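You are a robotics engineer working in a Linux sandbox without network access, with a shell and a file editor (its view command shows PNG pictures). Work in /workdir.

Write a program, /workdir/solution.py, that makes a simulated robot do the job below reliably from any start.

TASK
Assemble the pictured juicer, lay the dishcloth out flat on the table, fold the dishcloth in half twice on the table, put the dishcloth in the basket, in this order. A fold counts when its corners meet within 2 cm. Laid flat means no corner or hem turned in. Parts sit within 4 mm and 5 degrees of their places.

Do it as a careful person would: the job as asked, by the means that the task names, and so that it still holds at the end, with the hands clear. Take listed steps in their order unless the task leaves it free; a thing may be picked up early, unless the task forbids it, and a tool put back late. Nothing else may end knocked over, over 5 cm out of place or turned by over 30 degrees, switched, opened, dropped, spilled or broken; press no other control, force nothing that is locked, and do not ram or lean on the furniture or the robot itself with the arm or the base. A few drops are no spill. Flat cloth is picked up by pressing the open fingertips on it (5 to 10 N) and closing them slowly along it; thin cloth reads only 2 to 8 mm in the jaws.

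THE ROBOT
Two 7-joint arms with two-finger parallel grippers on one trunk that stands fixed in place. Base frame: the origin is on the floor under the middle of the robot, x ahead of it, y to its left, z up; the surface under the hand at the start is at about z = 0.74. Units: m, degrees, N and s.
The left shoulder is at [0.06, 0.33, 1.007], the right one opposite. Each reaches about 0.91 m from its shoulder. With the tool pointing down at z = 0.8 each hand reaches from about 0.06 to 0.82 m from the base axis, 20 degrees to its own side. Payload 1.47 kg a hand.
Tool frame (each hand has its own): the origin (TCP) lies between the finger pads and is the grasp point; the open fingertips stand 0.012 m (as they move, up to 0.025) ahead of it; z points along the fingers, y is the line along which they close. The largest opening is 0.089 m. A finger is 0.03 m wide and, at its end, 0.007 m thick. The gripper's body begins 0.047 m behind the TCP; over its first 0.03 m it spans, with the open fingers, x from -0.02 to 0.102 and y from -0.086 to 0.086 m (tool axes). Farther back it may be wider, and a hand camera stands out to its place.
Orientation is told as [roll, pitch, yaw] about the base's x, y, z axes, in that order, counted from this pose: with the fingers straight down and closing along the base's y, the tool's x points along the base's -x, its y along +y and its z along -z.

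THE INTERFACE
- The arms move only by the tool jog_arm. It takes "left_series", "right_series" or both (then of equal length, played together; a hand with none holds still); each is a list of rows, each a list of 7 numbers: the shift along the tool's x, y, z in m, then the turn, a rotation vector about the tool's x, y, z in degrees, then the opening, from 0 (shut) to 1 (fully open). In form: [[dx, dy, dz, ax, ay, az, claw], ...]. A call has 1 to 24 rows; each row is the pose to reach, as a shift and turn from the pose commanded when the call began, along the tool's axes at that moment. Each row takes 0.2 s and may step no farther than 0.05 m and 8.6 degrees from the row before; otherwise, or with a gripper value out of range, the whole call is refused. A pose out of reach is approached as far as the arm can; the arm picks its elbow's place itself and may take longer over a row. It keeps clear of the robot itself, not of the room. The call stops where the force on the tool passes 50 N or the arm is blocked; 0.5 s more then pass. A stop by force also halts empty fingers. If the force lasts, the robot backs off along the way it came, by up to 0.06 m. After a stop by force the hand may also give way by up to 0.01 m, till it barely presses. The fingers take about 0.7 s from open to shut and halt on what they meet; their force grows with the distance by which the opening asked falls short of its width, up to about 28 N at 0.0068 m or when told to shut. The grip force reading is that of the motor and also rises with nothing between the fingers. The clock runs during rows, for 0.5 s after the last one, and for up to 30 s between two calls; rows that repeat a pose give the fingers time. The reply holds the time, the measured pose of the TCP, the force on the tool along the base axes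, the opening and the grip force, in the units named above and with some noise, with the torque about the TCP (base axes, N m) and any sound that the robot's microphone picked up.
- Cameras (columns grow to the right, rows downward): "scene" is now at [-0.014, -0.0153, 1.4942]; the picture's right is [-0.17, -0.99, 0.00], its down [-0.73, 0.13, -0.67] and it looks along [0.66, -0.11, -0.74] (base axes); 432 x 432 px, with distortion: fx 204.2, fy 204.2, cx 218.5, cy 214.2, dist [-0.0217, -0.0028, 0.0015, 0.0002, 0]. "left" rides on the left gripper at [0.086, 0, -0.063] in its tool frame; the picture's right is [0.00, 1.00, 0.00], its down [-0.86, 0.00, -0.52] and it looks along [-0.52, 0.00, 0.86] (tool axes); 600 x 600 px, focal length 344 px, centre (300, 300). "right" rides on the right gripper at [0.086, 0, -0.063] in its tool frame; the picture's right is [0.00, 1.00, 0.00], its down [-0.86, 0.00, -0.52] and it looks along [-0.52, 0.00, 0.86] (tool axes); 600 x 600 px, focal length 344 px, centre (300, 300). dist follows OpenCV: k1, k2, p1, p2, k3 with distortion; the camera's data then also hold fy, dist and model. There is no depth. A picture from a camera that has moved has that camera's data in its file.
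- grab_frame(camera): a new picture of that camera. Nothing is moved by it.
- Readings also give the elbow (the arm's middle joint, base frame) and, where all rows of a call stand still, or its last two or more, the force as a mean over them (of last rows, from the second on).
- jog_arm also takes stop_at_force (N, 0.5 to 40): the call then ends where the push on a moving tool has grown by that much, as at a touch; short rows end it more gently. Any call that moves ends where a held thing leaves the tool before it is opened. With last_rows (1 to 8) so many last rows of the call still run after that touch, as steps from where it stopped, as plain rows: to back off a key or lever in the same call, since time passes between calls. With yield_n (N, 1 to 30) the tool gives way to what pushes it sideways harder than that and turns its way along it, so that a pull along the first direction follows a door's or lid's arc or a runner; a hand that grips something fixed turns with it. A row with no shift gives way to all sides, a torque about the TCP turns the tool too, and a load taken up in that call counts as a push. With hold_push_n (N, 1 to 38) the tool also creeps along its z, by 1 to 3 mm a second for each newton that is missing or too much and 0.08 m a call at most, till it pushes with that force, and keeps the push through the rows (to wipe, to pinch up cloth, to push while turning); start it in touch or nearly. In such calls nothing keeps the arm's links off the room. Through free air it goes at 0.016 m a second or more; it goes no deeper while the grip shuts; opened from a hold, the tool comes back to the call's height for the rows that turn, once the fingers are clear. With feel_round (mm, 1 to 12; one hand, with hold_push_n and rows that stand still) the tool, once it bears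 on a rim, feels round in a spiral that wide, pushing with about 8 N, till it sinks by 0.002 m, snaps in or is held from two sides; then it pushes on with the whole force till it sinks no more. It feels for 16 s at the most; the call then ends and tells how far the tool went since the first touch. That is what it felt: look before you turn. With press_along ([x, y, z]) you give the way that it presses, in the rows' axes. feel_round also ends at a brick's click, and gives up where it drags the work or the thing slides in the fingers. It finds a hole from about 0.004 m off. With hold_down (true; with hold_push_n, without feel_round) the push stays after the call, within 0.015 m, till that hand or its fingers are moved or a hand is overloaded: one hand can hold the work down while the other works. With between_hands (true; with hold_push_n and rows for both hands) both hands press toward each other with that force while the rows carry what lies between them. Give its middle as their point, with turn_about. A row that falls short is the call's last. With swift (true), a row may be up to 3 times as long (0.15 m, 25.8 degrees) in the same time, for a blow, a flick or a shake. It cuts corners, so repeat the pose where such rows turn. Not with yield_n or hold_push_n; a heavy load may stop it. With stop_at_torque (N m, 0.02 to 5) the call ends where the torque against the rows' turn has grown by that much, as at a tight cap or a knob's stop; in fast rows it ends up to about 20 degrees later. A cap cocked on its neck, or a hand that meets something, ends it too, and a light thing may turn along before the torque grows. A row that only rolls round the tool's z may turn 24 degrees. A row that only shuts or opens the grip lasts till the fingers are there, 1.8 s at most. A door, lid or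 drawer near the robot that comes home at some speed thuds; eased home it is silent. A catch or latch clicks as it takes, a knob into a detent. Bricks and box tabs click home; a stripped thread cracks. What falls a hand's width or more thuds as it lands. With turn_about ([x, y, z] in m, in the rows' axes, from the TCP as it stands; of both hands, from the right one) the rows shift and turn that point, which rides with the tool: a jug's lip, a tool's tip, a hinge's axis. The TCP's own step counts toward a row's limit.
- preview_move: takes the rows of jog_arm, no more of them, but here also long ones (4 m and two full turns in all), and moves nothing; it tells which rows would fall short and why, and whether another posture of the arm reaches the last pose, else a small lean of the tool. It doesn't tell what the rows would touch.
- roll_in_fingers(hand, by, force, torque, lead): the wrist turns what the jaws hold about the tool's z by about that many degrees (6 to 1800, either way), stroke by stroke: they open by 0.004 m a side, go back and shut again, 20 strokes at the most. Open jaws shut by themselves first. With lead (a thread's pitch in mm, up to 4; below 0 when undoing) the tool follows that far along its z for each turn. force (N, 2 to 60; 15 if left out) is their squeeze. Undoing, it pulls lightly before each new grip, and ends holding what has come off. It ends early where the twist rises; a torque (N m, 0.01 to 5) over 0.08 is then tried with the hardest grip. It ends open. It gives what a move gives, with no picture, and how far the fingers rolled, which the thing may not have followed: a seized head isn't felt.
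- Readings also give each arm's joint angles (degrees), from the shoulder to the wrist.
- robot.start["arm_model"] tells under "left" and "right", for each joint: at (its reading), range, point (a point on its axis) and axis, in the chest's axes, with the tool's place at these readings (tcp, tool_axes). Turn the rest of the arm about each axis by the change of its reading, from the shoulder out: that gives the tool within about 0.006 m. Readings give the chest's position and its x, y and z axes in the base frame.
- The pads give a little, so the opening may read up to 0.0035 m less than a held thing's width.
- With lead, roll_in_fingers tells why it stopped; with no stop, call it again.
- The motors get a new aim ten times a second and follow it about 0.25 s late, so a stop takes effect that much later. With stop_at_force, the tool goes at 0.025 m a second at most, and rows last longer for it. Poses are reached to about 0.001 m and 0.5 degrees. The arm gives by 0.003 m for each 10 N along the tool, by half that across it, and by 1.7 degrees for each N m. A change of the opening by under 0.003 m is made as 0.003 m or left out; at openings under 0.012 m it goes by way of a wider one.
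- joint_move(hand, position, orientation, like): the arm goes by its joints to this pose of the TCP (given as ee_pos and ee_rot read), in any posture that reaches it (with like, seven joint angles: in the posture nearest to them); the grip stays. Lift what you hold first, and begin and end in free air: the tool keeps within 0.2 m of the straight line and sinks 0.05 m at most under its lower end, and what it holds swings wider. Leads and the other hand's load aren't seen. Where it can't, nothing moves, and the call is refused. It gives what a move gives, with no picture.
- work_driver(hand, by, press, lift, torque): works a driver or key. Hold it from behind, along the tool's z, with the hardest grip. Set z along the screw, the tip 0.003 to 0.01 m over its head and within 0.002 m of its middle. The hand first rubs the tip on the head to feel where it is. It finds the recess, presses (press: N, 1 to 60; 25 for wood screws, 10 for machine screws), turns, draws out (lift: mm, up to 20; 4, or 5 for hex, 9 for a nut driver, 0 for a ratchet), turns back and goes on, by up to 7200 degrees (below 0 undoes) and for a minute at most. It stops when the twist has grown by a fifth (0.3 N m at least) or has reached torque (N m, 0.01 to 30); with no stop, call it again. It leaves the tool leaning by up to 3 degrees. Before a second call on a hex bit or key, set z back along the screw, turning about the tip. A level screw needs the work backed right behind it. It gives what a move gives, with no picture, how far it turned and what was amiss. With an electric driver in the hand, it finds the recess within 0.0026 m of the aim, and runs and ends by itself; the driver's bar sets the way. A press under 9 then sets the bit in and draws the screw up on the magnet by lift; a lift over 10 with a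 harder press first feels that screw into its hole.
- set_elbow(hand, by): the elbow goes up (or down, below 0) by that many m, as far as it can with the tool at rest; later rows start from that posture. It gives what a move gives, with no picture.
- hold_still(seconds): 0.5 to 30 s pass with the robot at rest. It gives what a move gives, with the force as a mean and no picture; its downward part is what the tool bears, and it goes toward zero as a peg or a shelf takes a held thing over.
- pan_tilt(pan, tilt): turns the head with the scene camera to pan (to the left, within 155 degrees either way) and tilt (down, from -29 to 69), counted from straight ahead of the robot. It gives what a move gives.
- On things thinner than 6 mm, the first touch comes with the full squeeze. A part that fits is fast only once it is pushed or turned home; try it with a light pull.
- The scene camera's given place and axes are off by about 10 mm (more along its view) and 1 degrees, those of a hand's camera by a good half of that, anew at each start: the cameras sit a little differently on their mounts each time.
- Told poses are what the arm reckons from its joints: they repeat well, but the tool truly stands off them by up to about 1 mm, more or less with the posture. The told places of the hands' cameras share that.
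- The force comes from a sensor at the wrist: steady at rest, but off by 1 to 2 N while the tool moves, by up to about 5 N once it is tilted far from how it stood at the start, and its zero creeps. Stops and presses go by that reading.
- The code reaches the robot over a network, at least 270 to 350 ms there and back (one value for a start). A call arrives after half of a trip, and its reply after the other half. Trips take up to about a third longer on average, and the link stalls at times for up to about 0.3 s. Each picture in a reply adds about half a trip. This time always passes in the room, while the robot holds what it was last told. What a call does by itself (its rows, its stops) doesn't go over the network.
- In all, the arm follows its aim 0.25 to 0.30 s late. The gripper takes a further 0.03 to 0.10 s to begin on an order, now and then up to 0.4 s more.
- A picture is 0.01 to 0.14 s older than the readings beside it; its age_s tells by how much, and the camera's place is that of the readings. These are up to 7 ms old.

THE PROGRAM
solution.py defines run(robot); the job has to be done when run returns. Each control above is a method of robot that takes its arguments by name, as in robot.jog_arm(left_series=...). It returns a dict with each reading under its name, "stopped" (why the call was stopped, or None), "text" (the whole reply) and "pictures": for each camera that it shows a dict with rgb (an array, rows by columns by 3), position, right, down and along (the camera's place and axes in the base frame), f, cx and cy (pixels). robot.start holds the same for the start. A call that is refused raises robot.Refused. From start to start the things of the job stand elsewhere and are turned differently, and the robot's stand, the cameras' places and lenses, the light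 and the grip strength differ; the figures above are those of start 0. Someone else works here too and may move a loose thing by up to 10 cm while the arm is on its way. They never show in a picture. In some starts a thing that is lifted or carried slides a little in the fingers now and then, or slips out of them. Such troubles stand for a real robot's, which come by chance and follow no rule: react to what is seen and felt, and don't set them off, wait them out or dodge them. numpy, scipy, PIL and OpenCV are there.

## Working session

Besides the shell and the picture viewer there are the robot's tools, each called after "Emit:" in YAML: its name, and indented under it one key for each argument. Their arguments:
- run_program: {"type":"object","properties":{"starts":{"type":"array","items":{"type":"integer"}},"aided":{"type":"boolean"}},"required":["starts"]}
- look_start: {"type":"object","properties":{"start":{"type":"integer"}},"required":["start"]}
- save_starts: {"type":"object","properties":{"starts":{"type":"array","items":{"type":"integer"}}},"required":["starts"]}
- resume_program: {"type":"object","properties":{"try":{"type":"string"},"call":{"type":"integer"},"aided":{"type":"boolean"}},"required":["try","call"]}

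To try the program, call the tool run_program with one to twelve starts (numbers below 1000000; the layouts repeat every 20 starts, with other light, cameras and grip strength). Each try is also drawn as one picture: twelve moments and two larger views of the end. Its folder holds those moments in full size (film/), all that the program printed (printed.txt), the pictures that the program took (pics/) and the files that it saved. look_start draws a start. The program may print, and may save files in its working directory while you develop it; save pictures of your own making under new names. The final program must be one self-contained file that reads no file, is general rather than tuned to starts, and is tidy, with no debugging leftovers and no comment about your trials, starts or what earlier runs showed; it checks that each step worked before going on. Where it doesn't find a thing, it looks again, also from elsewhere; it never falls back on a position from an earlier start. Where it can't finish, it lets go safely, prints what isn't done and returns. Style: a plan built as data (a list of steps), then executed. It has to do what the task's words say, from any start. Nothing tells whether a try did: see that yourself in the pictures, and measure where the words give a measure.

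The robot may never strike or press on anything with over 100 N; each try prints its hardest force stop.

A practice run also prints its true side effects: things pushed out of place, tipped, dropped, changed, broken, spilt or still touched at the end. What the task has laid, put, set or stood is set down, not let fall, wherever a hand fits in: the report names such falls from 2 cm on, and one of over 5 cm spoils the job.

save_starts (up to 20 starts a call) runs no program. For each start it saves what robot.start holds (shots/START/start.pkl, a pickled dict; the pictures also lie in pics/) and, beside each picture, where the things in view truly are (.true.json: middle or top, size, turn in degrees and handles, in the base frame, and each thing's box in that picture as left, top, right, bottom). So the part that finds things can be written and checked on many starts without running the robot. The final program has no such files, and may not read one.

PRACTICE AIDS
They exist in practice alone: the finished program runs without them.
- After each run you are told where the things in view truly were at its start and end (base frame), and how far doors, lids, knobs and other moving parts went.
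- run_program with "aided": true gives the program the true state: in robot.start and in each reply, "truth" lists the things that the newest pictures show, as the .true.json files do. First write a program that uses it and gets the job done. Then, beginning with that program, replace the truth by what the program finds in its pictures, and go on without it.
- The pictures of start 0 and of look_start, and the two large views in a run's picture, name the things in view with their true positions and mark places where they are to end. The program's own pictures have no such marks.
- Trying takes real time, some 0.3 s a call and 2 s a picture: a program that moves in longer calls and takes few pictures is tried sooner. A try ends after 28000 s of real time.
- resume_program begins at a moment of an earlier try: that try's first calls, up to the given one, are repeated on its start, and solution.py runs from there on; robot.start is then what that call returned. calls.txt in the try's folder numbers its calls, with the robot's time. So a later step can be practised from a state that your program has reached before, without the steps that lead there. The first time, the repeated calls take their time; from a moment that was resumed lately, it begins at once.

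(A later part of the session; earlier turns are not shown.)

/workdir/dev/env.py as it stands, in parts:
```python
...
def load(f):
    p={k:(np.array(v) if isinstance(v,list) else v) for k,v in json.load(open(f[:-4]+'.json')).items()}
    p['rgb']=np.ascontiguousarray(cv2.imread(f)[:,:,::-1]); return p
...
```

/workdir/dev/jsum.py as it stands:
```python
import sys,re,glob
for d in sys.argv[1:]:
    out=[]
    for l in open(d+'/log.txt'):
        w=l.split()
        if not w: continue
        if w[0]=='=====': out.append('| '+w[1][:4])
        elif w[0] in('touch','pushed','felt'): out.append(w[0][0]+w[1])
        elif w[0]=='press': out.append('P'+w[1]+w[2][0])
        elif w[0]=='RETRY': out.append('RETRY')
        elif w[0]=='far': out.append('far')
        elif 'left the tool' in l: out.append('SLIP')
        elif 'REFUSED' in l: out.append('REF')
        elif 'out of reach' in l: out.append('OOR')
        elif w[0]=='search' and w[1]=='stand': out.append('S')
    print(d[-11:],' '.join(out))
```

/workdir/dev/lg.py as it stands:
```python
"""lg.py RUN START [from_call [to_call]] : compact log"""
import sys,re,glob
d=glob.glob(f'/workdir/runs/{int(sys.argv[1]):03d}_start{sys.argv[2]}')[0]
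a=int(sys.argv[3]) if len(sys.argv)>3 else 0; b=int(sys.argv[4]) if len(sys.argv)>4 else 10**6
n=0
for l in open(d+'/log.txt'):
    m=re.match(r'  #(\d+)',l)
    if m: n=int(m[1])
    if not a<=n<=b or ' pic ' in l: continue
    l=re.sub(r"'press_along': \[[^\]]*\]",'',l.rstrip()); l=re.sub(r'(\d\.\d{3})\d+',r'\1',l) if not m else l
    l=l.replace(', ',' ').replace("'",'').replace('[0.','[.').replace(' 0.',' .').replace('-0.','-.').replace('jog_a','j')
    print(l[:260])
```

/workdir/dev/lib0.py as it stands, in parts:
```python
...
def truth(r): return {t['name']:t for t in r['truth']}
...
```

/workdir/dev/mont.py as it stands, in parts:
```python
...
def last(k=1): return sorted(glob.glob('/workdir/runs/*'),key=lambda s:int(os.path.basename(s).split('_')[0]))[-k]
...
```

```bash
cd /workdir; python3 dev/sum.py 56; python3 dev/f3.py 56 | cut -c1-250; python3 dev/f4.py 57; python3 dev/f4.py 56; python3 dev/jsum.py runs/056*
```

```text
100 0.42@170 [0.243] 0.91@205 [0.246] oor@226 oor@227 0.96@241 [0.300] oor@261 1.0@275 FLAT@275 open 1.0 up 8/0/0/1 sides 296/383/296/392 F1@295 5/8 w3.8 F2@347 14 w10.9 IN@390 14 wall 1349 sim 953.2
102 0.46@178 [0.279] 0.94@213 [0.309] 1.0@246 1.0@256 FLAT@256 open 1.0 up 0/1/0/0 sides 294/391/297/397 F1@276 3/8 w3.6 F2@328 5 w7.2 IN@371 12 wall 1179 sim 891.8
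105 0.45@179 [0.252] 0.96@214 [0.310] 1.0@247 FLAT@247 open 1.0 up 2/3/0/3 sides 295/392/294/394 F1@267 3/7 w3.6 F2@314 7 w6.8 IN@357 13 wall 1196 sim 905.4
106 0.45@182 [0.244] 0.78@217 [0.239] 0.86@250 [0.257] 0.87@283 [0.210] 0.88@316 [0.330] 0.88@349 !!@357 SLIP the left hand has not got hold of the dishcloth 0.85@374 [0.256] 0.88@407 !!@415 SLIP the left hand has not got hold of the dishcloth 0.87@432 !!RuntimeError: rounds wall 1398 sim 1007.9
107 0.44@218 [0.269] 0.91@253 [0.248] oor@272 oor@273 0.86@287 [0.288] oor@311 0.97@325 [0.268] oor@345 1.0@359 FLAT@359 open 1.0 up 5/4/0/0 sides 291/387/296/391 F1@379 4/6 w3.6 F2@431 8 w6.9 IN@474 20 wall 1618 sim 1190.2
108 !!@188 TROUBLE the lime cone is not to be seen standing anywhere !!@244 TROUBLE the lemon cone is not to be seen standing anywhere !!@300 TROUBLE the lemon cone is not to be seen standing anywhere !!@356 TROUBLE the lemon cone is not to be seen standing anywhere wall 806 sim 769.4
109 0.42@198 [0.260] 0.95@234 [0.306] oor@252 1.0@267 FLAT@267 open 1.0 up 0/2/0/6 sides 295/393/297/394 F1@286 3/6 w3.6 F2@333 5 w7.2 IN@376 19 wall 1307 sim 910.9
111 0.41@182 [0.239] 0.89@217 [0.274] oor@236 oor@237 0.97@251 FLAT@251 open 0.97 up 12/4/0/6 sides 293/387/297/391 F1@271 5/7 w4.1 F2@323 8 w6.1 IN@366 21 wall 1189 sim 892.6
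112 0.44@166 [0.245] 0.96@201 [0.303] 1.0@234 [0.294] 1.0@267 FLAT@267 open 1.0 up 10/0/2/6 sides 295/389/296/392 F1@287 7/8 oor@323 oor@326 !!@326 TROUBLE the right hand is held up on its way oor@330 oor@331 oor@332 oor@339 oor@342 !!@342 TROUBLE the right hand is held up on its way oor@346 oor@347 oor@348 oor@355 oor@358 !!@358 TROUBLE the right hand is held up on its way oor@362 oor@363 oor@364 oor@371 oor@374 !!@374 TROUBLE the right hand is held up on its way oor@378 oor@379 oor@380 wall 1151 sim 867.9
114 0.43@167 [0.265] 0.86@202 [0.260] 0.77@235 [0.381] 1.0@267 FLAT@267 open 1.0 up 0/1/0/6 sides 295/396/294/392 F1@287 5/12 w3.7 F2@334 11 !!@354 TROUBLE the dishcloth has moved IN@364 14 0.26@386 draw 0.37@410 0.37@415 [0.362] 0.37@447 [0.404] 0.38@479 draw 0.47@503 [0.351] 0.98@540 0.98@550 [0.290] 1.0@583 1.0@597 FLAT@597 open 1.0 up 1/0/0/4 sides 294/393/297/388 F1@617 5/8 w4.7 F2@669 15 !!@688 TROUBLE the dishcloth has moved IN@698 21 0.26@720 draw 0.42@744 [0.378] 0.73@776 !!RuntimeError: rounds wall 2475 sim 1779.2
115 0.39@197 [0.332] oor@217 0.68@232 [0.360] oor@252 0.76@266 [0.204] 0.84@299 [0.193] 0.7@332 [0.285] 0.75@365 [0.272] 0.76@400 [0.277] 0.74@433 !@450 stopped in row 2 (left hand): the held t [0.251] 0.74@479 !!RuntimeError: rounds wall 1750 sim 1152.6
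119 0.51@225 0.51@230 [0.261] 0.96@278 [0.302] 1.0@311 1.0@321 [0.276] oor@339 1.0@354 1.0@364 FLAT@364 open 1.0 up 0/2/2/10 sides 294/395/297/391 F1@383 5/12 w4.0 F2@435 10 w6.5 IN@478 12 wall 1392 sim 1115.1
100 F2 [192 -4] [195 -1] [-194 0] [-194 5] D389 z[-11 -11 3 5] | sc [4 -2] [-8 -1] [3 -2] [2 4] D13 | pitch 0 1 | IN [5 0] [-7 1] [6 -2] [-4 1] D14 z[9 4 1 1]
102 F2 [198 -9] [194 -6] [-196 7] [-196 8] D395 z[-9 -7 5 6] | sc [2 -3] [-1 -1] [-1 1] [1 3] D6 | pitch 0 1 | IN [2 -8] [-1 1] [1 4] [-2 3] D12 z[5 5 1 3]
105 F2 [197 -5] [196 -2] [-195 3] [-197 3] D394 z[-8 -3 1 4] | sc [1 -1] [-2 -1] [0 1] [-1 1] D5 | pitch 0 1 | IN [1 -8] [-2 1] [2 3] [-1 4] D13 z[7 5 1 3]
107 F2 [197 -3] [193 -1] [-194 1] [-196 4] D393 z[-6 -3 1 5] | sc [2 1] [-2 1] [2 -2] [-1 1] D6 | pitch 0 1 | IN [2 -14] [-3 3] [3 5] [-2 6] D20 z[2 4 1 3]
109 F2 [195 -18] [195 -16] [-194 16] [-195 17] D392 z[-4 -2 1 3] | sc [3 0] [-2 1] [-1 -1] [-2 0] D6 | pitch 0 1 | IN [-1 -14] [-2 5] [3 5] [0 5] D19 z[4 4 1 3]
111 F2 [198 -4] [195 -2] [-196 2] [-196 4] D394 z[-7 -5 1 5] | sc [1 0] [-2 0] [1 0] [1 1] D5 | pitch 0 1 | IN [3 -12] [-2 1] [0 8] [-2 4] D21 z[4 4 1 3]
112 F2 [172 1] [182 2] [-180 -4] [-176 0] D365 z[-45 -42 1 7]
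114 F2 [192 0] [-194 -3] [198 3] [-194 1] D392 z[-14 3 4 5]
119 F2 [193 -2] [-198 2] [197 -1] [-193 0] D395 z[-10 1 1 13] | sc [3 1] [-1 -1] [-5 0] [3 1] D10 | pitch 0 1 | IN [0 3] [4 -5] [-4 4] [0 -1] D12 z[9 1 4 3]
82 basket way 0 1
   mid      [-31.  -2.  93.] [71 -154 -84] [73 -155 -82] [72 -154 -81] [71 -156 -80]
   mid      [-16.  -0.  92.] [68 -62 -168] [70 -63 -167] [69 -64 -165] [70 -66 -164]
   mid      [-4. -0. 92.] [46 16 -201] [52 5 -201] [51 0 -200] [57 3 -193]
   mid      [ -7.  -8. 125.] [57 29 -194] [67 18 -196] [67 13 -194] [73 17 -186]
   mid      [-17.  -9. 157.] [53 21 -194] [63 12 -194] [67 5 -191] [73 10 -182]
   mid      [ -30.    3. -172.] [26 2 -201] [35 -7 -201] [39 -19 -199] [51 -11 -190]
   mid      [ -30.    0. -171.] [34 -55 -188] [47 -71 -189] [50 -70 -187] [64 -60 -181]
   mid      [ -27.    0. -171.] [39 -109 -146] [55 -136 -140] [57 -136 -139] [74 -126 -132]
   mid      [ -17.    0. -171.] [53 -136 -105] [62 -138 -102] [65 -136 -101] [79 -127 -105]
   mid      [  -4.    0. -171.] [54 -165 -40] [63 -167 -38] [65 -166 -37] [79 -157 -40]
   released [  -4.    0. -171.] [53 -190 -99] [62 -193 -97] [64 -191 -96] [78 -182 -99]
100 basket way 0 1
   over     [-32.   2. 152.] [36 -23 -207] [32 -13 -205] [31 -9 -198] [36 -22 -190]
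   laid     [ -4.   0. 153.] [57 -176 -37] [59 -172 -40] [62 -162 -40] [60 -163 -32]
   released [ -4.   0. 153.] [59 -200 -97] [59 -197 -100] [62 -187 -100] [60 -188 -92]
102 basket way 0 1
   over     [-30.   0. 171.] [35 -11 -203] [33 -11 -203] [40 -20 -200] [53 -14 -191]
   laid     [ -4.   0. 171.] [68 -166 -37] [66 -163 -39] [70 -166 -35] [77 -159 -35]
   released [ -4.   0. 171.] [70 -191 -97] [68 -189 -99] [72 -190 -95] [79 -184 -95]
105 basket way 0 1
   over     [-31.   3. 170.] [28 -18 -202] [36 -29 -200] [38 -32 -198] [53 -29 -189]
   laid     [ -4.   0. 171.] [59 -164 -39] [59 -167 -37] [62 -166 -35] [70 -160 -33]
   released [ -4.   0. 171.] [59 -189 -98] [60 -192 -96] [63 -192 -94] [70 -185 -92]
107 basket way 0 1
   over     [-30.  -0. 171.] [42 -10 -202] [42 -15 -200] [30 2 -199] [57 -9 -189]
   laid     [ -4.   0. 171.] [63 -166 -38] [66 -166 -37] [62 -161 -40] [79 -155 -39]
   released [ -4.   0. 171.] [64 -191 -98] [67 -191 -97] [63 -186 -100] [80 -180 -99]
109 basket way 0 1
   over     [-31.   2. 170.] [35 -18 -206] [25 -12 -205] [38 -31 -202] [58 -25 -190]
   laid     [ -4.   0. 171.] [62 -169 -37] [61 -168 -39] [63 -171 -36] [77 -159 -36]
   released [ -4.   0. 171.] [61 -194 -96] [60 -193 -98] [63 -196 -95] [77 -185 -95]
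111 basket way 0 1
   over     [-30.   0. 171.] [38 -22 -201] [16 -3 -201] [36 -19 -199] [48 -14 -192]
   laid     [ -4.   0. 171.] [70 -166 -36] [63 -165 -39] [67 -167 -37] [81 -157 -36]
   released [ -4.   0. 171.] [69 -192 -96] [62 -191 -99] [66 -192 -97] [81 -184 -96]
119 basket way 0 1
   over     [-32.   2. 152.] [58 -23 -196] [57 -1 -194] [53 -23 -191] [57 -32 -187]
   laid     [ -4.   0. 153.] [70 -166 -35] [75 -155 -38] [73 -161 -36] [69 -162 -30]
   released [ -4.  -0. 153.] [69 -190 -95] [74 -180 -98] [72 -185 -96] [68 -186 -90]
56_start100 S | cup t-0.4 | stra t-0.1 | siev t-0.4 | lime t13.8 p1.3 P-1.6T | lemo t0.1 | dome t0.1 | grip t12.6 p1.8 P-1.4T far far far
56_start102 S | cup t-0.3 | stra t0.0 | siev t0.4 | lime t13.3 p1.3 P-1.2T | lemo t0.2 | dome t0.2 | grip t12.9 p1.8 P-0.9T far far
56_start105 S | cup t0.7 | stra t0.1 | siev t-0.4 | lime t13.7 p13.6 f1.6 P-1.5T | lemo t-0.1 | dome t-0.1 | grip t9.4 p9.3 f-2.0 P-0.8T far far
56_start106 S | cup t0.7 | stra t1.2 | siev t3.7 f-0.3 | lime t14.1 p1.2 P-1.5T | lemo t-0.4 | dome t0.0 | grip t11.5 p11.1 f0.1 P-0.6T far far far far far far far far far
56_start107 S | cup t0.3 | stra t-0.2 | siev t0.7 | lime t14.8 p12.0 f12.3 RETRY t15.7 p15.1 f1.4 P-1.0T | lemo t-0.2 | dome t0.0 | grip t12.4 p11.5 f1.3 P-0.7T far far far far
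56_start108 S | cup t12.4 f13.3 RETRY t8.4 p-0.3 | stra t0.0 | siev t-1.1 | lime t2.5 P-1.5T | lemo RETRY far S far S far S far S | lemo far S far S far S far S | lemo far S far S far S far S | lemo far S far S far S far S
56_start109 S | cup RETRY far t-0.3 | stra t-0.4 | siev t0.0 | lime t13.8 p13.5 f1.3 P-1.2T | lemo t-0.1 | dome t0.1 | grip t12.3 p12.0 f3.0 P-0.6T far far
56_start111 S | cup t-0.4 | stra RETRY far t-0.1 | siev t0.6 | lime t13.9 p1.3 P-1.2T | lemo t0.0 | dome t0.2 | grip t12.5 p12.1 f1.6 P-0.8T far far
56_start112 S | cup t0.3 | stra t0.0 | siev t0.5 | lime t13.3 p1.3 P-1.2T | lemo t-1.0 | dome t-0.1 | grip t2.2 P-0.4T far far far
56_start114 S | cup t-0.3 | stra t-0.1 | siev t0.6 | lime t12.9 p1.3 P-0.5T | lemo t-0.1 | dome t0.2 | grip t12.3 p12.1 f2.0 P-0.1T far far far far far far far far far far far far
56_start115 S | cup t3.7 p2.6 f3.0 RETRY t0.0 | stra t-0.1 | siev t0.5 | lime t14.2 p1.5 P-1.0T | lemo t0.3 | dome t-0.3 | grip t12.9 p12.4 f2.5 P-0.3T far far far far far far far far SLIP far
56_start119 S | cup t-0.2 | stra SLIP RETRY RETRY far SLIP RETRY t0.1 | siev t-0.4 | lime t1.2 P-1.7T | lemo t-0.2 | dome t0.1 | grip t1.7 P-1.2T far far far
```

```bash
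cd /workdir && grep -n "=====" runs/056_start108/log.txt | head; awk '/===== lime cone/,/TROUBLE/' runs/056_start108/log.txt | cut -c1-230 | head -90
```

```text
34:===== cup
90:===== strainer
117:===== sieve
144:===== lime cone
175:===== lemon cone
274:===== lemon cone
357:===== lemon cone
440:===== lemon cone
===== lime cone
  #99 235.8 jog_a 21  l [0.286, 0.2195, 0.8695] [0.1, 31.2, -107.4] F[0.1, 0.3, -0.5] w0.0889   
  #100 pic left
locate lime cone (foot=([0.2965, 0.258 , 0.744 ]), score=1.1666265726089478, tilt=(0.0, 0.0)) (([0.297, 0.257, 0.744]), 0, -90.0)
  #101 240.9 jog_a 17  l [0.2976, 0.2599, 0.8628] [0.0, 0.0, 179.3] F[0.1, 0.2, 0.1] w0.0889   
  #102 pic left
take (foot=([0.2968, 0.2585, 0.744 ]), score=0.8066481809237823, tilt=(0.0, 0.0)) (foot=([0.2949, 0.2574, 0.744 ]), score=0.6746468831892555, tilt=(0.0, 0.0)) (([0.297, 0.257, 0.744]), 0, -90.0)
  #103 243.0 jog_a 3  l [0.2975, 0.2596, 0.8122] [0.0, 0.1, 179.4] F[0.4, -0.1, -0.3] w0.0525   
  #104 244.2 jog_a 2  l [0.2975, 0.2584, 0.8123] [0.0, 0.2, 179.3] F[0.0, -0.3, -0.5] w0.0525   
  #105 246.6 jog_a 1 {'stop_at_force': 6} l [0.2972, 0.2583, 0.7737] [0.0, 0.1, 179.3] F[0.5, 0.3, 0.2] w0.0525   
  #106 249.2 jog_a 6  l [0.2972, 0.2584, 0.7739] [0.0, 0.2, 179.6] F[0.21, 0.35, -0.09] w0.0381   
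held (foot=([0.2968, 0.2584, 0.744 ]), score=0.8066481809237823, tilt=(0.0, 0.0)) (([0.297, 0.258, 0.744]), 0, -90.0)
  #107 250.7 jog_a 3  l [0.2977, 0.2581, 0.7939] [0.0, 0.2, 179.6] F[0.7, 0.2, -0.2] w0.0381   
  #108 254.9 jog_a 17  l [0.3838, 0.0476, 0.9007] [0.0, 0.3, 88.9] F[0.5, 0.4, -0.2] w0.0371   
  #109 256.2 jog_a 2  l [0.3842, 0.0479, 0.9009] [0.0, 0.2, 89.0] F[0.41, 0.49, -0.48] w0.0371   
  #110 260.6 jog_a 19 {'stop_at_force': 4} l [0.3847, 0.0476, 0.8554] [0.0, 0.3, 89.0] F[0.1, 0.0, -0.1] w0.0371 STOP stopped in row 18 (left hand): force  
touch 2.5 (([0.385, 0.048, 0.824]), 0, -168.0) (([0.385, 0.048, 0.819]), 0, 168.0)
  #111 262.5 jog_a 4  l [0.3844, 0.0477, 0.8554] [0.0, 0.3, 89.0] F[0.35, -0.01, -0.18] w0.0458   
  #112 263.8 jog_a 2  l [0.3833, 0.0477, 0.9019] [-0.1, 0.3, 89.0] F[0.0, -0.1, -0.5] w0.0458   
  #113 265.9 jog_a 4  l [0.3842, 0.0482, 0.9122] [-0.2, -0.2, 89.0] F[0.4, 0.1, -0.6] w0.0   
  #114 267.2 jog_a 2  l [0.384, 0.0477, 0.8929] [-0.2, -0.2, 89.0] F[0.3, 0.2, -0.5] w0.0   
  #115 268.5 jog_a 2  l [0.3841, 0.049, 0.8919] [-0.2, -0.2, 89.0] F[0.3, 0.3, -0.4] w0.0   
  #116 269.7 jog_a 2  l [0.3853, 0.0487, 0.8929] [-0.2, -0.2, 89.0] F[0.6, 0.2, -0.7] w0.0   
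  #117 273.5 jog_a 14 {'stop_at_force': 28} l [0.3888, 0.046, 0.8812] [-0.7, 0.0, 89.0] F[-0.9, 1.2, 2.5] w0.0 STOP stopped in row 14 (left hand): force heard: snap 
press -1.5 True (([0.387, 0.046, 0.823]), 0, -168.0)
  #118 274.6 jog_a 1  l [0.3845, 0.0488, 0.9019] [-0.1, 0.3, 89.5] F[-0.2, 0.3, -0.5] w0.0   
  #119 278.0 jog_a 13  l [0.3537, 0.0759, 0.9478] [0.0, 31.0, 139.2] F[0.2, 0.1, -0.4] w0.0889   
  #120 pic left
sits (foot=([0.3862, 0.0466, 0.823 ]), score=0.8106393968993684, tilt=(0.0, 0.0)) (([0.387, 0.046, 0.823]), 0, -168.0)
   strainer (foot=([0.3861, 0.0467, 0.819 ]), score=0.7249030453822642, tilt=(0.0, 0.0)) (([0.387, 0.046, 0.819]), 0, 168.0)
STEP fit the lemon cone
===== lemon cone
  #121 284.4 jog_a 17  l [0.3253, 0.2783, 0.889] [0.3, 31.1, -139.7] F[-0.1, 0.1, -0.3] w0.0889   
  #122 pic left
locate lemon cone (foot=([0.357, 0.305, 0.744]), score=1.1892268657684326, tilt=(0.0, 0.0)) (([0.357, 0.305, 0.744]), 0, -90.0)
  #123 289.6 jog_a 18  l [0.3562, 0.3046, 0.8819] [-0.2, -0.2, -45.1] F[0.6, 0.2, 0.0] w0.0889   
  #124 pic left
take (foot=([0.3566, 0.3049, 0.744 ]), score=0.8694125576746998, tilt=(0.0, 0.0)) (foot=([0.3557, 0.3055, 0.744 ]), score=0.6262591964764214, tilt=(0.0, 0.0)) (([0.357, 0.305, 0.744]), 0, -90.0)
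  #125 291.7 jog_a 3  l [0.3562, 0.3054, 0.8308] [-0.1, -0.3, -45.2] F[0.4, 0.1, -0.1] w0.0717   
  #126 293.0 jog_a 2  l [0.3571, 0.305, 0.8322] [0.0, -0.4, -45.2] F[0.5, 0.1, 0.1] w0.0717   
  #127 296.3 jog_a 2 {'stop_at_force': 6} l [0.3568, 0.3049, 0.7701] [-0.1, -0.3, -45.2] F[0.1, 0.2, -0.3] w0.0717   
  #128 298.7 jog_a 6  l [0.3568, 0.3049, 0.7703] [0.0, -0.4, -45.2] F[0.05, 0.28, -0.16] w0.056   
held (foot=([0.3567, 0.305 , 0.744 ]), score=0.8694125576746998, tilt=(0.0, 0.0)) (([0.357, 0.305, 0.744]), 0, -90.0)
  #129 300.2 jog_a 3  l [0.3566, 0.3052, 0.7901] [-0.1, -0.3, -45.2] F[0.5, 0.3, -0.4] w0.056   
  #130 306.3 jog_a 24  l [0.3926, 0.1373, 0.9215] [-0.2, 0.0, 161.9] F[0.5, 0.1, -1.3] w0.0542   
  #131 309.1 jog_a 10  l [0.3862, 0.0465, 0.9051] [-0.1, -0.3, 89.5] F[-0.3, 0.2, -0.8] w0.0542   
  #132 310.4 jog_a 2  l [0.3862, 0.0467, 0.9053] [-0.1, -0.3, 89.6] F[0.01, 0.08, -0.79] w0.0542   
RETRY (([0.387, 0.047, 0.871]), 1, 45.0)
  #133 313.8 jog_a 13  l [0.3552, 0.0732, 0.948] [-0.1, 31.1, 138.9] F[0.3, 0.2, -0.2] w0.0889   
  #134 pic left
locate lime cone (foot=([0.3857, 0.0461, 0.823 ]), score=0.5210501551628113, tilt=(0.0, 0.0)) (([0.387, 0.046, 0.823]), 0, -168.0)
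  far (foot=([0.3872, 0.0456, 0.823 ]), score=0.5351147055625916, tilt=(0.0, 0.0))
  #135 315.5 joint 0  r [0.3001, -0.5498, 1.1202] [-0.3, -0.1, -179.8] F[-0.2, -0.8, 0.2] w0.0889   
  #136 317.3 jog_a 5  l [0.3544, 0.0731, 1.0706] [-0.1, 31.1, 138.9] F[0.5, 0.0, -0.5] w0.0889   
  #137 320.8 joint 0  l [0.334, 0.2031, 1.071] [0.0, 0.1, 40.0] F[0.6, 0.1, -0.1] w0.0889   
  #138 pic left
  #139 323.5 joint 0  l [0.4799, 0.2346, 1.064] [0.0, 21.3, 89.9] F[0.3, 0.2, 0.0] w0.0889   
  #140 pic left
  #141 327.6 joint 0  l [0.4093, 0.3497, 1.0615] [0.0, 31.1, -179.9] F[0.5, 0.5, -0.6] w0.0889   
  #142 pic left
  #143 330.6 joint 0  l [0.3378, 0.0998, 1.0661] [-0.1, 51.1, -179.9] F[0.3, 0.4, -0.6] w0.0889   
  #144 pic left
  #145 333.3 joint 0  l [0.453, 0.1659, 1.064] [-0.2, 20.8, -99.9] F[-0.1, 0.1, -0.5] w0.0889   
  #146 pic left
search stand (foot=([0.386, 0.046, 0.744]), score=0.7161466479301453, tilt=(0.0, 0.0)) (([0.386, 0.045, 0.74 ]), 0, -96.0)
search lemon cone (foot=([0.645, 0.021, 0.744]), score=0.5551679134368896, tilt=(0.0, 0.0)) (([0.355, 0.033, 0.816]), 66, 52.0)
search grip (foot=([0.2615, 0.3215, 0.744 ]), score=1.282712459564209, tilt=(0.0, 0.0)) (([0.262, 0.322, 0.744]), 0, -90.0)
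search dome (foot=([0.4745, 0.2845, 0.744 ]), score=1.0107853412628174, tilt=(0.0, 0.0)) (([0.474, 0.285, 0.744]), 0, -90.0)
  #147 341.6 jog_a 21  l [0.3552, 0.0733, 0.9489] [0.0, 31.2, 139.2] F[0.5, 0.2, -0.1] w0.0889   
  #148 pic left
locate lime cone (foot=([0.3857, 0.0461, 0.823 ]), score=0.5246639847755432, tilt=(0.0, 0.0)) (([0.387, 0.046, 0.823]), 0, -168.0)
  far (foot=([0.3872, 0.0456, 0.823 ]), score=0.5389965772628784, tilt=(0.0, 0.0))
  #149 343.3 joint 0  r [0.3001, -0.5498, 1.1202] [-0.3, -0.1, -179.8] F[-0.1, -0.6, 0.5] w0.0889   
  #150 345.3 jog_a 5  l [0.3551, 0.0736, 1.072] [0.0, 31.2, 139.2] F[0.3, -0.1, -0.4] w0.0889   
  #151 348.8 joint 0  l [0.3344, 0.2027, 1.0713] [0.1, 0.1, 39.9] F[0.3, 0.1, -0.7] w0.0889   
  #152 pic left
  #153 350.7 joint 0  l [0.4806, 0.2348, 1.0637] [0.4, 21.3, 90.5] F[0.6, 0.1, 0.0] w0.0889   
  #154 pic left
  #155 354.1 joint 0  l [0.4092, 0.3504, 1.062] [0.0, 31.1, 180.0] F[0.6, 0.2, -0.4] w0.0889   
  #156 pic left
  #157 357.2 joint 0  l [0.3374, 0.1, 1.0661] [-0.1, 51.1, 179.8] F[0.5, 0.4, -0.7] w0.0889   
  #158 pic left
  #159 359.8 joint 0  l [0.4529, 0.1659, 1.0637] [0.1, 21.1, -99.9] F[0.3, 0.2, -0.9] w0.0889   
  #160 pic left
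search stand (foot=([0.384, 0.046, 0.744]), score=0.7088297605514526, tilt=(0.0, 0.0)) (([0.386, 0.045, 0.74 ]), 0, -96.0)
search lemon cone (foot=([0.645, 0.021, 0.744]), score=0.5683610439300537, tilt=(0.0, 0.0)) (([0.355, 0.033, 0.816]), 66, 52.0)
search grip (foot=([0.2615, 0.3215, 0.744 ]), score=1.278403878211975, tilt=(0.0, 0.0)) (([0.262, 0.322, 0.744]), 0, -90.0)
search dome (foot=([0.4745, 0.2845, 0.744 ]), score=1.0073269605636597, tilt=(0.0, 0.0)) (([0.474, 0.285, 0.744]), 0, -90.0)
  #161 369.6 jog_a 21  l [0.3549, 0.0734, 0.949] [-0.2, 31.1, 138.7] F[0.6, 0.1, -0.5] w0.0889   
  #162 pic left
```

```bash
cd /workdir && grep -n "^basket\|nudge\|^rim\|STEP\|^look" runs/056_start119/log.txt | cut -c1-200 | tail -50; python3 - <<'EOF'
import pickle
H=pickle.load(open('/workdir/runs/056_start119/truth.pkl','rb')); last=None
for n,tr,*_ in H:
    for t in tr:
        if t['name']=='linen tray' and (last is None or abs(t['top'][0]-last[0])+abs(t['top'][1]-last[1])>.004): print(n,t['top'],t['yaw']); last=t['top']
EOF
```

```text
24:STEP true up the left camera
33:STEP fit the cup
59:STEP fit the strainer
139:STEP fit the sieve
163:STEP fit the lime cone
191:STEP fit the lemon cone
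218:STEP fit the dome
243:STEP fit the grip
274:STEP find the dishcloth and the basket
290:basket 0.8334124684333801 Basket(centre=([ 0.683, -0.265]), yaw=-93)
292:STEP lay the dishcloth out flat
297:basket 0.8504853844642639 Basket(centre=([ 0.685, -0.263]), yaw=-93)
298:nudge Basket(centre=([ 0.7627, -0.263 ]), yaw=-93)
302:rim 0.0047
312:basket 0.8229170441627502 Basket(centre=([ 0.765, -0.264]), yaw=-93)
318:look ('OUT area 0.0583 whole 0 askew -5', [(0.354, -0.408, 0.59), (0.617, -0.465, 0.26), (0.679, -0.371, 0.24), (0.649, -0.253, 0.88), (0.367, -0.23, 0.84)], ('CLOTH', [[0.652, -0.251, 0.741], [0.
324:look ('OUT area 0.0573 whole 1 askew -5', [(0.351, -0.408, 0.58), (0.621, -0.467, 0.37), (0.663, -0.376, 0.23), (0.65, -0.254, 0.84), (0.368, -0.231, 0.83)], ('CLOTH', [[0.652, -0.251, 0.741], [0.
368:basket 0.8192768692970276 Basket(centre=([ 0.68 , -0.262]), yaw=-117)
369:nudge Basket(centre=([ 0.7984, -0.262 ]), yaw=-117)
373:rim 0.0047
384:basket 0.8202617764472961 Basket(centre=([ 0.802, -0.263]), yaw=-117)
390:look ('OUT area 0.1092 whole 1 askew 1', [(0.259, -0.099, 0.69), (0.267, -0.479, 0.86), (0.56, -0.471, 0.76), (0.555, -0.097, 0.78)], ('CLOTH', [[0.557, -0.096, 0.741], [0.562, -0.47, 0.749], [0.2
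431:basket 0.8529698848724365 Basket(centre=([ 0.801, -0.261]), yaw=-117)
437:look ('OUT area 0.1144 whole 1 askew -0', [(0.251, -0.446, 0.79), (0.547, -0.448, 0.89), (0.547, -0.074, 0.19), (0.526, -0.053, 0.18), (0.254, -0.059, 0.89)], ('CLOTH', [[0.25, -0.057, 0.742], [0.
451:look ('OUT area 0.1144 whole 1 askew -1', [(0.266, -0.424, 0.82), (0.561, -0.428, 0.85), (0.568, -0.055, 0.21), (0.543, -0.032, 0.21), (0.274, -0.035, 0.86)], ('CLOTH', [[0.271, -0.032, 0.742], [0
491:basket 0.855908215045929 Basket(centre=([ 0.803, -0.262]), yaw=-117)
497:look ('OUT area 0.1142 whole 1 askew -0', [(0.252, -0.446, 0.84), (0.546, -0.449, 0.83), (0.545, -0.059, 0.86), (0.254, -0.067, 0.42)], ('CLOTH', [[0.547, -0.056, 0.741], [0.547, -0.451, 0.743], [
511:look ('OUT area 0.1143 whole 1 askew -0', [(0.253, -0.447, 0.81), (0.545, -0.45, 0.88), (0.546, -0.059, 0.88), (0.252, -0.057, 0.88)], ('CLOTH', [[0.547, -0.056, 0.741], [0.547, -0.451, 0.743], [0
513:STEP fold the dishcloth once
539:look ('OUT area 0.0578 whole 1 askew 0', [(0.304, -0.447, 0.83), (0.45, -0.448, 0.8), (0.444, -0.055, 0.82), (0.301, -0.059, 0.85)], ('CLOTH', [[0.302, -0.058, 0.741], [0.306, -0.448, 0.741], [0.3
541:STEP turn the dishcloth to the table's edge
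556:look ('OUT area 0.0505 whole 1 askew 33', [(0.242, -0.609, 0.73), (0.372, -0.566, 0.06), (0.573, -0.405, 0.86), (0.471, -0.298, 0.75), (0.216, -0.461, 0.73)], ('CLOTH', [[0.473, -0.298, 0.741], [0
571:look ('OUT area 0.0563 whole 0 askew 1', [(0.233, -0.605, 0.84), (0.619, -0.601, 0.89), (0.619, -0.455, 0.91), (0.229, -0.461, 0.89)], ('CLOTH', [[0.624, -0.455, 0.741], [0.231, -0.461, 0.741], [0
577:look ('OUT area 0.0572 whole 1 askew 1', [(0.234, -0.606, 0.81), (0.623, -0.601, 0.87), (0.622, -0.456, 0.84), (0.229, -0.46, 0.92)], ('CLOTH', [[0.624, -0.455, 0.741], [0.231, -0.461, 0.741], [0.
579:STEP fold the dishcloth again
609:look ('OUT area 0.0290 whole 1 askew 1', [(0.415, -0.608, 0.55), (0.611, -0.603, 0.82), (0.609, -0.456, 0.76), (0.412, -0.459, 0.67)], ('CLOTH', [[0.605, -0.457, 0.741], [0.608, -0.456, 0.75], [0.
611:STEP draw the basket near
617:basket 0.8554410934448242 Basket(centre=([ 0.802, -0.263]), yaw=-117)
618:nudge Basket(centre=([ 0.74 , -0.263]), yaw=-117)
622:rim 0.0047
632:basket 0.8480183482170105 Basket(centre=([ 0.744, -0.264]), yaw=-117)
633:STEP put the dishcloth in the basket
649:basket way 0 1
668:basket 0.7847301959991455 Basket(centre=([ 0.743, -0.265]), yaw=-117)
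669:look ('OUT area 0.0283 whole 1 askew -27', [(0.77, -0.382, 0.72), (0.858, -0.211, 0.87), (0.729, -0.14, 0.69), (0.64, -0.316, 0.75)], ('CLOTH', [[0.72, -0.146, 0.746], [0.728, -0.143, 0.754], [0.7
672:STEP slide the basket back
673:nudge Basket(centre=([ 0.598, -0.263]), yaw=-93)
677:rim 0.0047
688:basket 0.7483102083206177 Basket(centre=([ 0.604, -0.263]), yaw=-93)
689:STEP take the hands clear
0 [0.683, -0.264, 0.745] -93.0
212 [0.764, -0.264, 0.745] -93.0
244 [0.677, -0.225, 0.818] -125.0
248 [0.677, -0.262, 0.745] -118.0
263 [0.681, -0.263, 0.745] -117.0
264 [0.795, -0.262, 0.745] -117.0
265 [0.8, -0.262, 0.745] -117.0
443 [0.804, -0.263, 0.745] -117.0
444 [0.742, -0.264, 0.745] -117.0
481 [0.745, -0.265, 0.745] -117.0
482 [0.643, -0.263, 0.745] -100.0
483 [0.6, -0.263, 0.745] -93.0
```

```bash
cd /workdir && python3 dev/lg.py 56 112 300 332 | cut -c1-330; echo; python3 dev/lg.py 56 119 228 250 | cut -c1-300
```

```text
  #300 715.9 j 10  r [.4428 -.4312 .8472] [.0 .0 133.8] F[.0 -.6 .6] w0.0499
shows 239 1.0
  #302 718.3 j 4  r [.4428 -.431 .7745] [.1 .0 133.7] F[.0 -.3 .3] w0.0499
  #303 721.3 j 10 {hold_push_n: 4} r [.4432 -.4312 .7644] [.0 .1 133.7] F[-.35 -.17 1.86] w0.0499
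  #304 725.5 j 16 {hold_push_n: 4} r [.5252 -.5296 .7642] [.2 .0 90.1] F[-.9 1.4 5.9] w0.0499
  #305 726.8 j 2  r [.5243 -.5297 .8222] [-.1 .0 90.0] F[-.1 -.4 -.4] w0.0497
slid (CLOTH [[.62 -.461 .741] [.23 -.457 .74] [.229 -.455 .747] [.618 -.456 .747]] .49 .753)
  #306 729.7 j 9  r [.5244 -.5295 1.0995] [-.1 -.1 90.0] F[.0 -.4 -.2] w0.0497
  #307 733.1 joint 0  r [.3287 -.5535 1.0996] [.1 16.3 -179.8] F[.1 -.2 .3] w0.0497
  #308 734.9 j 3  r [.3289 -.5537 1.0998] [.0 16.2 -179.9] F[.18 -.16 .34] w0.0889
  #310 737.3 joint 0  r [.4256 -.3935 1.0711] [.2 .3 -179.9] F[-.1 -.1 .3] w0.0889
look (OUT area .057 whole 0 askew 0 [(0.229 -.599 .84) (0.619 -.602 .82) (0.618 -.453 .8) (0.226 -.455 .9)] (CLOTH [[.62 -.461 .741] [.23 -.457 .74] [.229 -.455 .747] [.618 -.456 .747]] .49 .753))
  #312 739.7 j 3  r [.4257 -.3937 1.1003] [.0 .1 -179.9] F[-.1 -.3 .2] w0.0889
  #313 741.6 joint 0  r [.3777 -.6091 1.1002] [-.3 16.1 -180.0] F[-.1 -.2 .2] w0.0889
  #315 744.7 joint 0  r [.4739 -.4494 1.0718] [-.1 .1 179.9] F[.0 -.1 .3] w0.0889
look (OUT area .057 whole 1 askew -0 [(0.228 -.6 .8) (0.619 -.601 .89) (0.619 -.457 .78) (0.225 -.454 .83)] (CLOTH [[.62 -.461 .741] [.23 -.457 .74] [.229 -.455 .747] [.618 -.456 .747]] .49 .753))
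frame [-.003 -.002  -.000  .001 ] [.001 .003 .003 .003] .002
STEP fold the dishcloth again
jut [ .620 -.529] [ .225 -.528] [ .236  -.528] [ .236  -.528]
  #317 750.3 j 15  r [.3206 -.5287 .8472] [.0 .2 89.9] F[-.5 .0 .4] w0.0499
shows 265 1.0
  #319 752.7 j 4  r [.3206 -.5291 .7746] [.1 .1 89.9] F[.1 .0 .6] w0.0499
  #320 755.6 j 10 {hold_push_n: 4} r [.3208 -.5291 .7645] [.0 .2 89.9] F[-.15 -.12 1.74] w0.0499
  #321 758.1 j 8 {hold_push_n: 4} r [.3058 -.5294 .7643] [-.2 .3 89.9] F[1.3 .2 4.3] w0.0499
  #322 759.4 j 2  r [.3039 -.5289 .8229] [-.1 .3 89.8] F[-.3 .0 .6] w0.0499
slid (CLOTH [[.607 -.46 .741] [.217 -.457 .734] [.214 -.455 .742] [.603 -.456 .747]] .49 .753)
  #323 762.5 j 16  r [.1943 -.4483 .9008] [-23.0 -.2 89.9] F[.2 .0 .4] w0.0699  right hand OOR: row 7 (row 7: joint 2 4 at its end (1 is at the shoulder); short by .016 m and 3.0 degrees)
  #324 764.2 j 4  r [.1936 -.4487 .9805] [-22.8 -.1 89.9] F[.1 -.2 -.2] w0.0668
  #325 766.9 joint 0  r [.1962 -.5292 .9798] [-45.1 -.2 89.8] F[.2 .3 -.1] w0.0671
  #326 769.6 j 5  r [.1967 -.5287 .8422] [-45.0 .2 90.0] F[-.2 .5 .2] w0.0855  right hand OOR: row 5 (row 5: the arm would meet the robots body; short by .033 m and .0 degrees)
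TROUBLE the right hand is held up on its way
  #327 772.0 j 3  l [.3003 .5499 1.12] [-.1 .1 -179.9] F[.81 -.49 -.53] w0.0424
  #328 773.1 joint 0  l [.3003 .5499 1.1199] [-.1 .1 -179.9] F[.8 -.5 -.7] w0.0424
  #329 774.6 j 3  r [.1967 -.5286 .8423] [-45.0 .2 89.9] F[.05 .32 .26] w0.0816
  #330 776.0 j 14  r [.1967 -.5286 .8423] [-45.0 .2 89.9] F[-.1 .4 .1] w0.0816  right hand OOR: row 2 (row 2: the arm would meet the robots body; short by .039 m and .0 degrees)
  #331 777.1 j 10  r [.1967 -.5286 .8423] [-45.0 .2 89.9] F[.3 .0 .2] w0.0816  right hand OOR: row 1 (row 1: the arm would meet the robots body; short by .02 m and .0 degrees)
  #332 778.1 j 10  r [.1967 -.5286 .8423] [-45.0 .2 89.9] F[.2 .3 .3] w0.0816  right hand OOR: row 1 (row 1: the arm would meet the robots body; short by .02 m and .0 degrees)
frame [-.003 -.002  -.000  .001 ] [.001 .003 .003 .003] .002
STEP fold the dishcloth again
jut [ .620 -.529] [ .225 -.528] [ .236  -.528] [ .236  -.528]

  #229 481.7 joint 0  r [.5688 -.274 1.0719] [-.1 .3 180.0] F[1.0 -.3 .8] w0.0887
look (OUT area .057 whole 1 askew -5 [(0.351 -.408 .58) (0.621 -.467 .37) (0.663 -.376 .23) (0.65 -.254 .84) (0.368 -.231 .83)] (CLOTH [[.652 -.251 .741] [.581 -.467 .741] [.376 -.378 .741] [.365 -.228 .741]] .51 .789))
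frame [-.209 -.027 -.171   .003] [.005 .007 .014 .008] .019
frame [-.209 -.027 -.171   .003] [.005 .007 .014 .008] .019
far 0 None
side .694 [ .367 -.230] 0 [ .65   -.253] 0 .509 False
  #231 486.6 joint 0  r [.6314 -.2675 1.0223] [2.1 -6.0 177.8] F[.6 .1 .5] w0.0887
  #232 489.6 j 6  r [.6309 -.2685 .8455] [2.1 -5.8 177.4] F[.5 .2 .4] w0.0415
below right [ .65   -.253] (([ .629 -.252]) (0.9)) (CLOTH [[.652 -.251 .741] [.581 -.467 .741] [.376 -.378 .741] [.365 -.228 .741]] .51 .789)
  #234 492.0 j 5  r [.6173 -.2669 .7759] [1.9 -.1 175.1] F[-.1 -.4 .2] w0.0415
  #235 497.0 j 21 {hold_push_n: 8} r [.6166 -.2858 .7657] [1.7 .2 175.3] F[.82 1.98 7.92] w0.0032
  #236 498.2 j 2  r [.6157 -.2878 .774] [1.9 -.1 175.2] F[.4 .0 .1] w0.0027
pinched [(right .002)] (CLOTH [[.648 -.286 .751] [.581 -.467 .741] [.376 -.378 .741] [.367 -.227 .741]] .48 .789)
  #237 499.9 j 4  r [.6162 -.301 .7909] [-30.0 -2.2 176.0] F[.5 -.1 -.3] w0.0027
  #238 506.3 j 24  l [.4217 -.1818 .9825] [2.0 -.2 174.6] F[.1 .1 -.4] w0.0575
  #239 509.1 j 6  l [.3765 -.2474 .844] [2.0 -.2 174.2] F[.3 .2 -.5] w0.0425
below left [ .367 -.230] (([ .369 -.226]) (0.91)) (CLOTH [[.649 -.288 .772] [.581 -.467 .741] [.376 -.378 .741] [.369 -.227 .741]] .47 .789)
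  #241 511.7 j 5  l [.3769 -.244 .7764] [2.1 -.1 171.1] F[.2 .1 -.5] w0.0425
  #242 516.8 j 21 {hold_push_n: 8} l [.3757 -.2658 .7671] [2.3 .5 171.2] F[.34 2.5 8.26] w0.0025
  #243 518.8 j 2  l [.3747 -.2641 .7721] [2.0 .0 171.0] F[.3 .0 -.5] w0.0025
pinched [(left .002)] (CLOTH [[.649 -.288 .772] [.581 -.467 .741] [.376 -.379 .741] [.369 -.264 .747]] .45 .79)
  #244 523.9 j 21  l [.3106 -.1192 1.1504] [18.4 6.3 161.0] F[.07 .43 -.46] w0.0025 r [.5236 -.22 1.149] [-33.5 3.5 159.0] F[.2 -.58 -1.81] w0.0027
  #245 525.2 hold_ 0 {seconds: .5} l [.3106 -.1192 1.1503] [18.4 6.3 161.0] F[.27 .06 -.65] w0.0025
hung .233 -.050 (CLOTH [[.561 -.217 1.136] [.551 -.242 .768] [.293 -.137 .769] [.306 -.126 1.127]] .09 1.144)
  #246 527.0 j 10 {stop_at_force: 3} l [.2978 -.1145 1.1507] [17.4 6.3 160.9] F[1.2 -.2 -.6] w0.0025 r [.5365 -.2242 1.1486] [-33.5 3.4 159.1] F[-1.1 .0 -2.2] w0.0027 STOP stopped in row 3 (left hand): force
  #247 528.3 hold_ 0 {seconds: .5} l [.298 -.1145 1.1502] [17.3 6.2 160.9] F[1.26 -.17 -.63] w0.0025
stretched .260 1.026 (CLOTH [[.574 -.221 1.135] [.547 -.236 .766] [.298 -.122 .767] [.293 -.12 1.126]] .06 1.143)
  #248 532.8 j 18  l [.2676 -.5257 1.1269] [74.2 2.7 -178.1] F[.75 -.3 -.37] w0.0025 r [.5191 -.5633 1.146] [-30.9 14.1 176.2] F[.42 -.96 -.32] w0.0027
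over .436 (CLOTH [[.556 -.55 1.137] [.542 -.557 .762] [.256 -.532 .774] [.264 -.551 1.12]] .09 1.143)
  #249 538.3 j 22  l [.268 -.1155 .7731] [.4 -.2 -179.9] F[.5 .1 -.4] w0.0025 r [.5255 -.1145 .7716] [-.1 .1 -179.9] F[.1 -.2 .6] w0.0027
laid (CLOTH [[.559 -.112 .748] [.562 -.462 .751] [.267 -.48 .748] [.263 -.116 .748]] .89 .778)
  #250 542.5 j 17 {hold_push_n: 4} l [.2677 -.0958 .7649] [.6 .1 -180.0] F[-.3 -.1 4.3] w0.042 r [.5258 -.0933 .7654] [.1 .3 -179.9] F[.0 -1.2 4.6] w0.0425
```

```bash
cd /workdir && python3 dev/lg.py 56 114 333 366 | cut -c1-300
```

```text
  #333 768.7 joint 0  r [.6073 -.452 1.0708] [.2 .2 179.9] F[-.3 -.9 .0] w0.0887
look (OUT area .029 whole 1 askew 2 [(0.466 -.609 .6) (0.662 -.602 .67) (0.658 -.456 .86) (0.462 -.46 .64)] (CLOTH [[.654 -.457 .741] [.656 -.456 .748] [.659 -.455 .742] [.648 -.456 .742]] .25 .761))
frame [ .001  .000 -.001   .001 ] [.002 .003 .004 .002] .002
STEP draw the basket near
  #335 771.8 j 3  r [.6073 -.4512 1.0886] [.2 .2 179.9] F[-.4 -.5 .3] w0.0887
  #336 773.9 joint 0  r [.7682 -.4939 1.0893] [.0 41.0 -179.9] F[-1.6 -1.6 .0] w0.0887
  #338 775.9 joint 0  r [.7373 -.3325 1.0788] [-.1 46.3 179.7] F[-1.5 -1.5 -.1] w0.0887
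basket .898 Basket(centre=([ .873 -.414]) yaw=-60)
nudge Basket(centre=([ .74  -.414]) yaw=-100)
  #340 781.3 j 15  r [.7814 -.4645 .8727] [-4.7 4.0 119.9] F[-.3 -1.0 1.1] w0.0341
  #341 785.4 j 3 {stop_at_force: 6} r [.7809 -.4651 .7915] [-4.6 4.0 119.9] F[-.5 -1.1 .3] w0.0341
  #342 789.0 j 6  r [.7807 -.465 .7916] [-4.1 4.0 119.9] F[-.96 -.99 .65] w0.0056
rim .005
  #343 794.8 j 24  r [.6779 -.4159 .7913] [-5.3 1.7 91.3] F[.4 -1.3 .3] w0.0059
  #344 798.3 j 9  r [.6362 -.3959 .7913] [-5.5 .5 80.2] F[.2 -1.2 .9] w0.0059
  #345 800.7 j 5  r [.6359 -.3958 .7911] [-5.8 .1 80.2] F[-.28 -.94 .34] w0.0341
  #346 802.0 j 2  r [.6354 -.3957 .8508] [-6.1 .0 80.1] F[-.4 -1.1 .0] w0.0341
  #347 804.4 j 8  r [.6354 -.3956 1.0883] [-6.1 .0 80.1] F[-.3 -.7 -.1] w0.0341
  #348 807.6 joint 0  r [.7704 -.4941 1.0885] [.1 41.2 -179.9] F[-1.0 -1.2 .4] w0.0341
  #349 809.7 j 3  r [.7703 -.4938 1.089] [.1 41.2 -180.0] F[-1.15 -1.34 .39] w0.0887
  #351 811.7 joint 0  r [.7398 -.3342 1.079] [.2 45.9 180.0] F[-.9 -2.1 .9] w0.0887
basket .876 Basket(centre=([ .743 -.409]) yaw=-99)
STEP put the dishcloth in the basket
jut [ .661 -.528] [ .463 -.535] [ .286  -.542] [ .286  -.542]
  #353 818.2 j 20  r [.5587 -.5328 .8472] [.0 .0 92.2] F[.1 -.9 .5] w0.0499
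shows 270 .377
TROUBLE the dishcloth has moved
  #355 820.4 j 3  l [.3002 .5494 1.1195] [-.1 -.1 -179.9] F[-.15 .01 1.05] w0.0418
  #356 821.5 joint 0  l [.3002 .5494 1.1195] [-.1 .0 -179.9] F[-.2 .0 1.1] w0.0418
  #357 822.9 j 3  r [.5584 -.5326 .8471] [.0 .0 92.2] F[-.34 -.68 .11] w0.0499
  #358 825.6 j 9  r [.5585 -.532 1.1194] [.0 .0 92.2] F[.1 -1.1 -.5] w0.0499
  #359 828.7 joint 0  r [.2997 -.5497 1.1204] [.0 .1 -180.0] F[-.2 -.4 .3] w0.0499
released (CLOTH [[.625 -.454 .741] [.623 -.448 .754] [.624 -.448 .745] [.619 -.452 .744]] .24 .771)
  #360 830.5 joint 0  r [.5172 -.6128 1.0994] [-.2 16.2 -180.0] F[-1.0 -.9 .1] w0.0499
  #361 832.3 j 3  r [.5172 -.6127 1.0995] [-.1 16.3 180.0] F[-.55 -.75 .3] w0.0887
  #363 835.3 joint 0  r [.6143 -.4539 1.0706] [.0 .0 179.7] F[.0 -.5 .3] w0.0887
look (OUT area .025 whole 1 askew 7 [(0.455 -.612 .59) (0.637 -.593 .22) (0.64 -.586 .46) (0.616 -.449 .32) (0.44 -.466 .69)] (CLOTH [[.625 -.454 .741] [.623 -.448 .754] [.624 -.448 .745] [.619 -.452 .744]] .24 .771))
frame [ .000 -.009  .006 -.042] [.000 .003 .008 .001] .018
frame [ .000 -.009  .006 -.042] [.000 .003 .008 .001] .018
frame [ .000 -.207  .006 -.240] [.000 .003 .008 .001] .018
frame [-.248  .041 -.242  .008] [.000 .003 .008 .001] .018
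frame [ .000 -.207  .006 -.240] [.000 .003 .008 .001] .018
frame [-.248 -.105 -.242 -.138] [.000 .003 .008 .001] .018
STEP lay the dishcloth out flat
  #365 838.5 j 3  r [.6139 -.4527 1.0893] [.0 .0 179.8] F[-.3 -.4 .1] w0.0887
  #366 840.8 joint 0  r [.6397 -.4896 1.0893] [-.2 41.2 179.7] F[-1.4 -.9 .5] w0.0887
```

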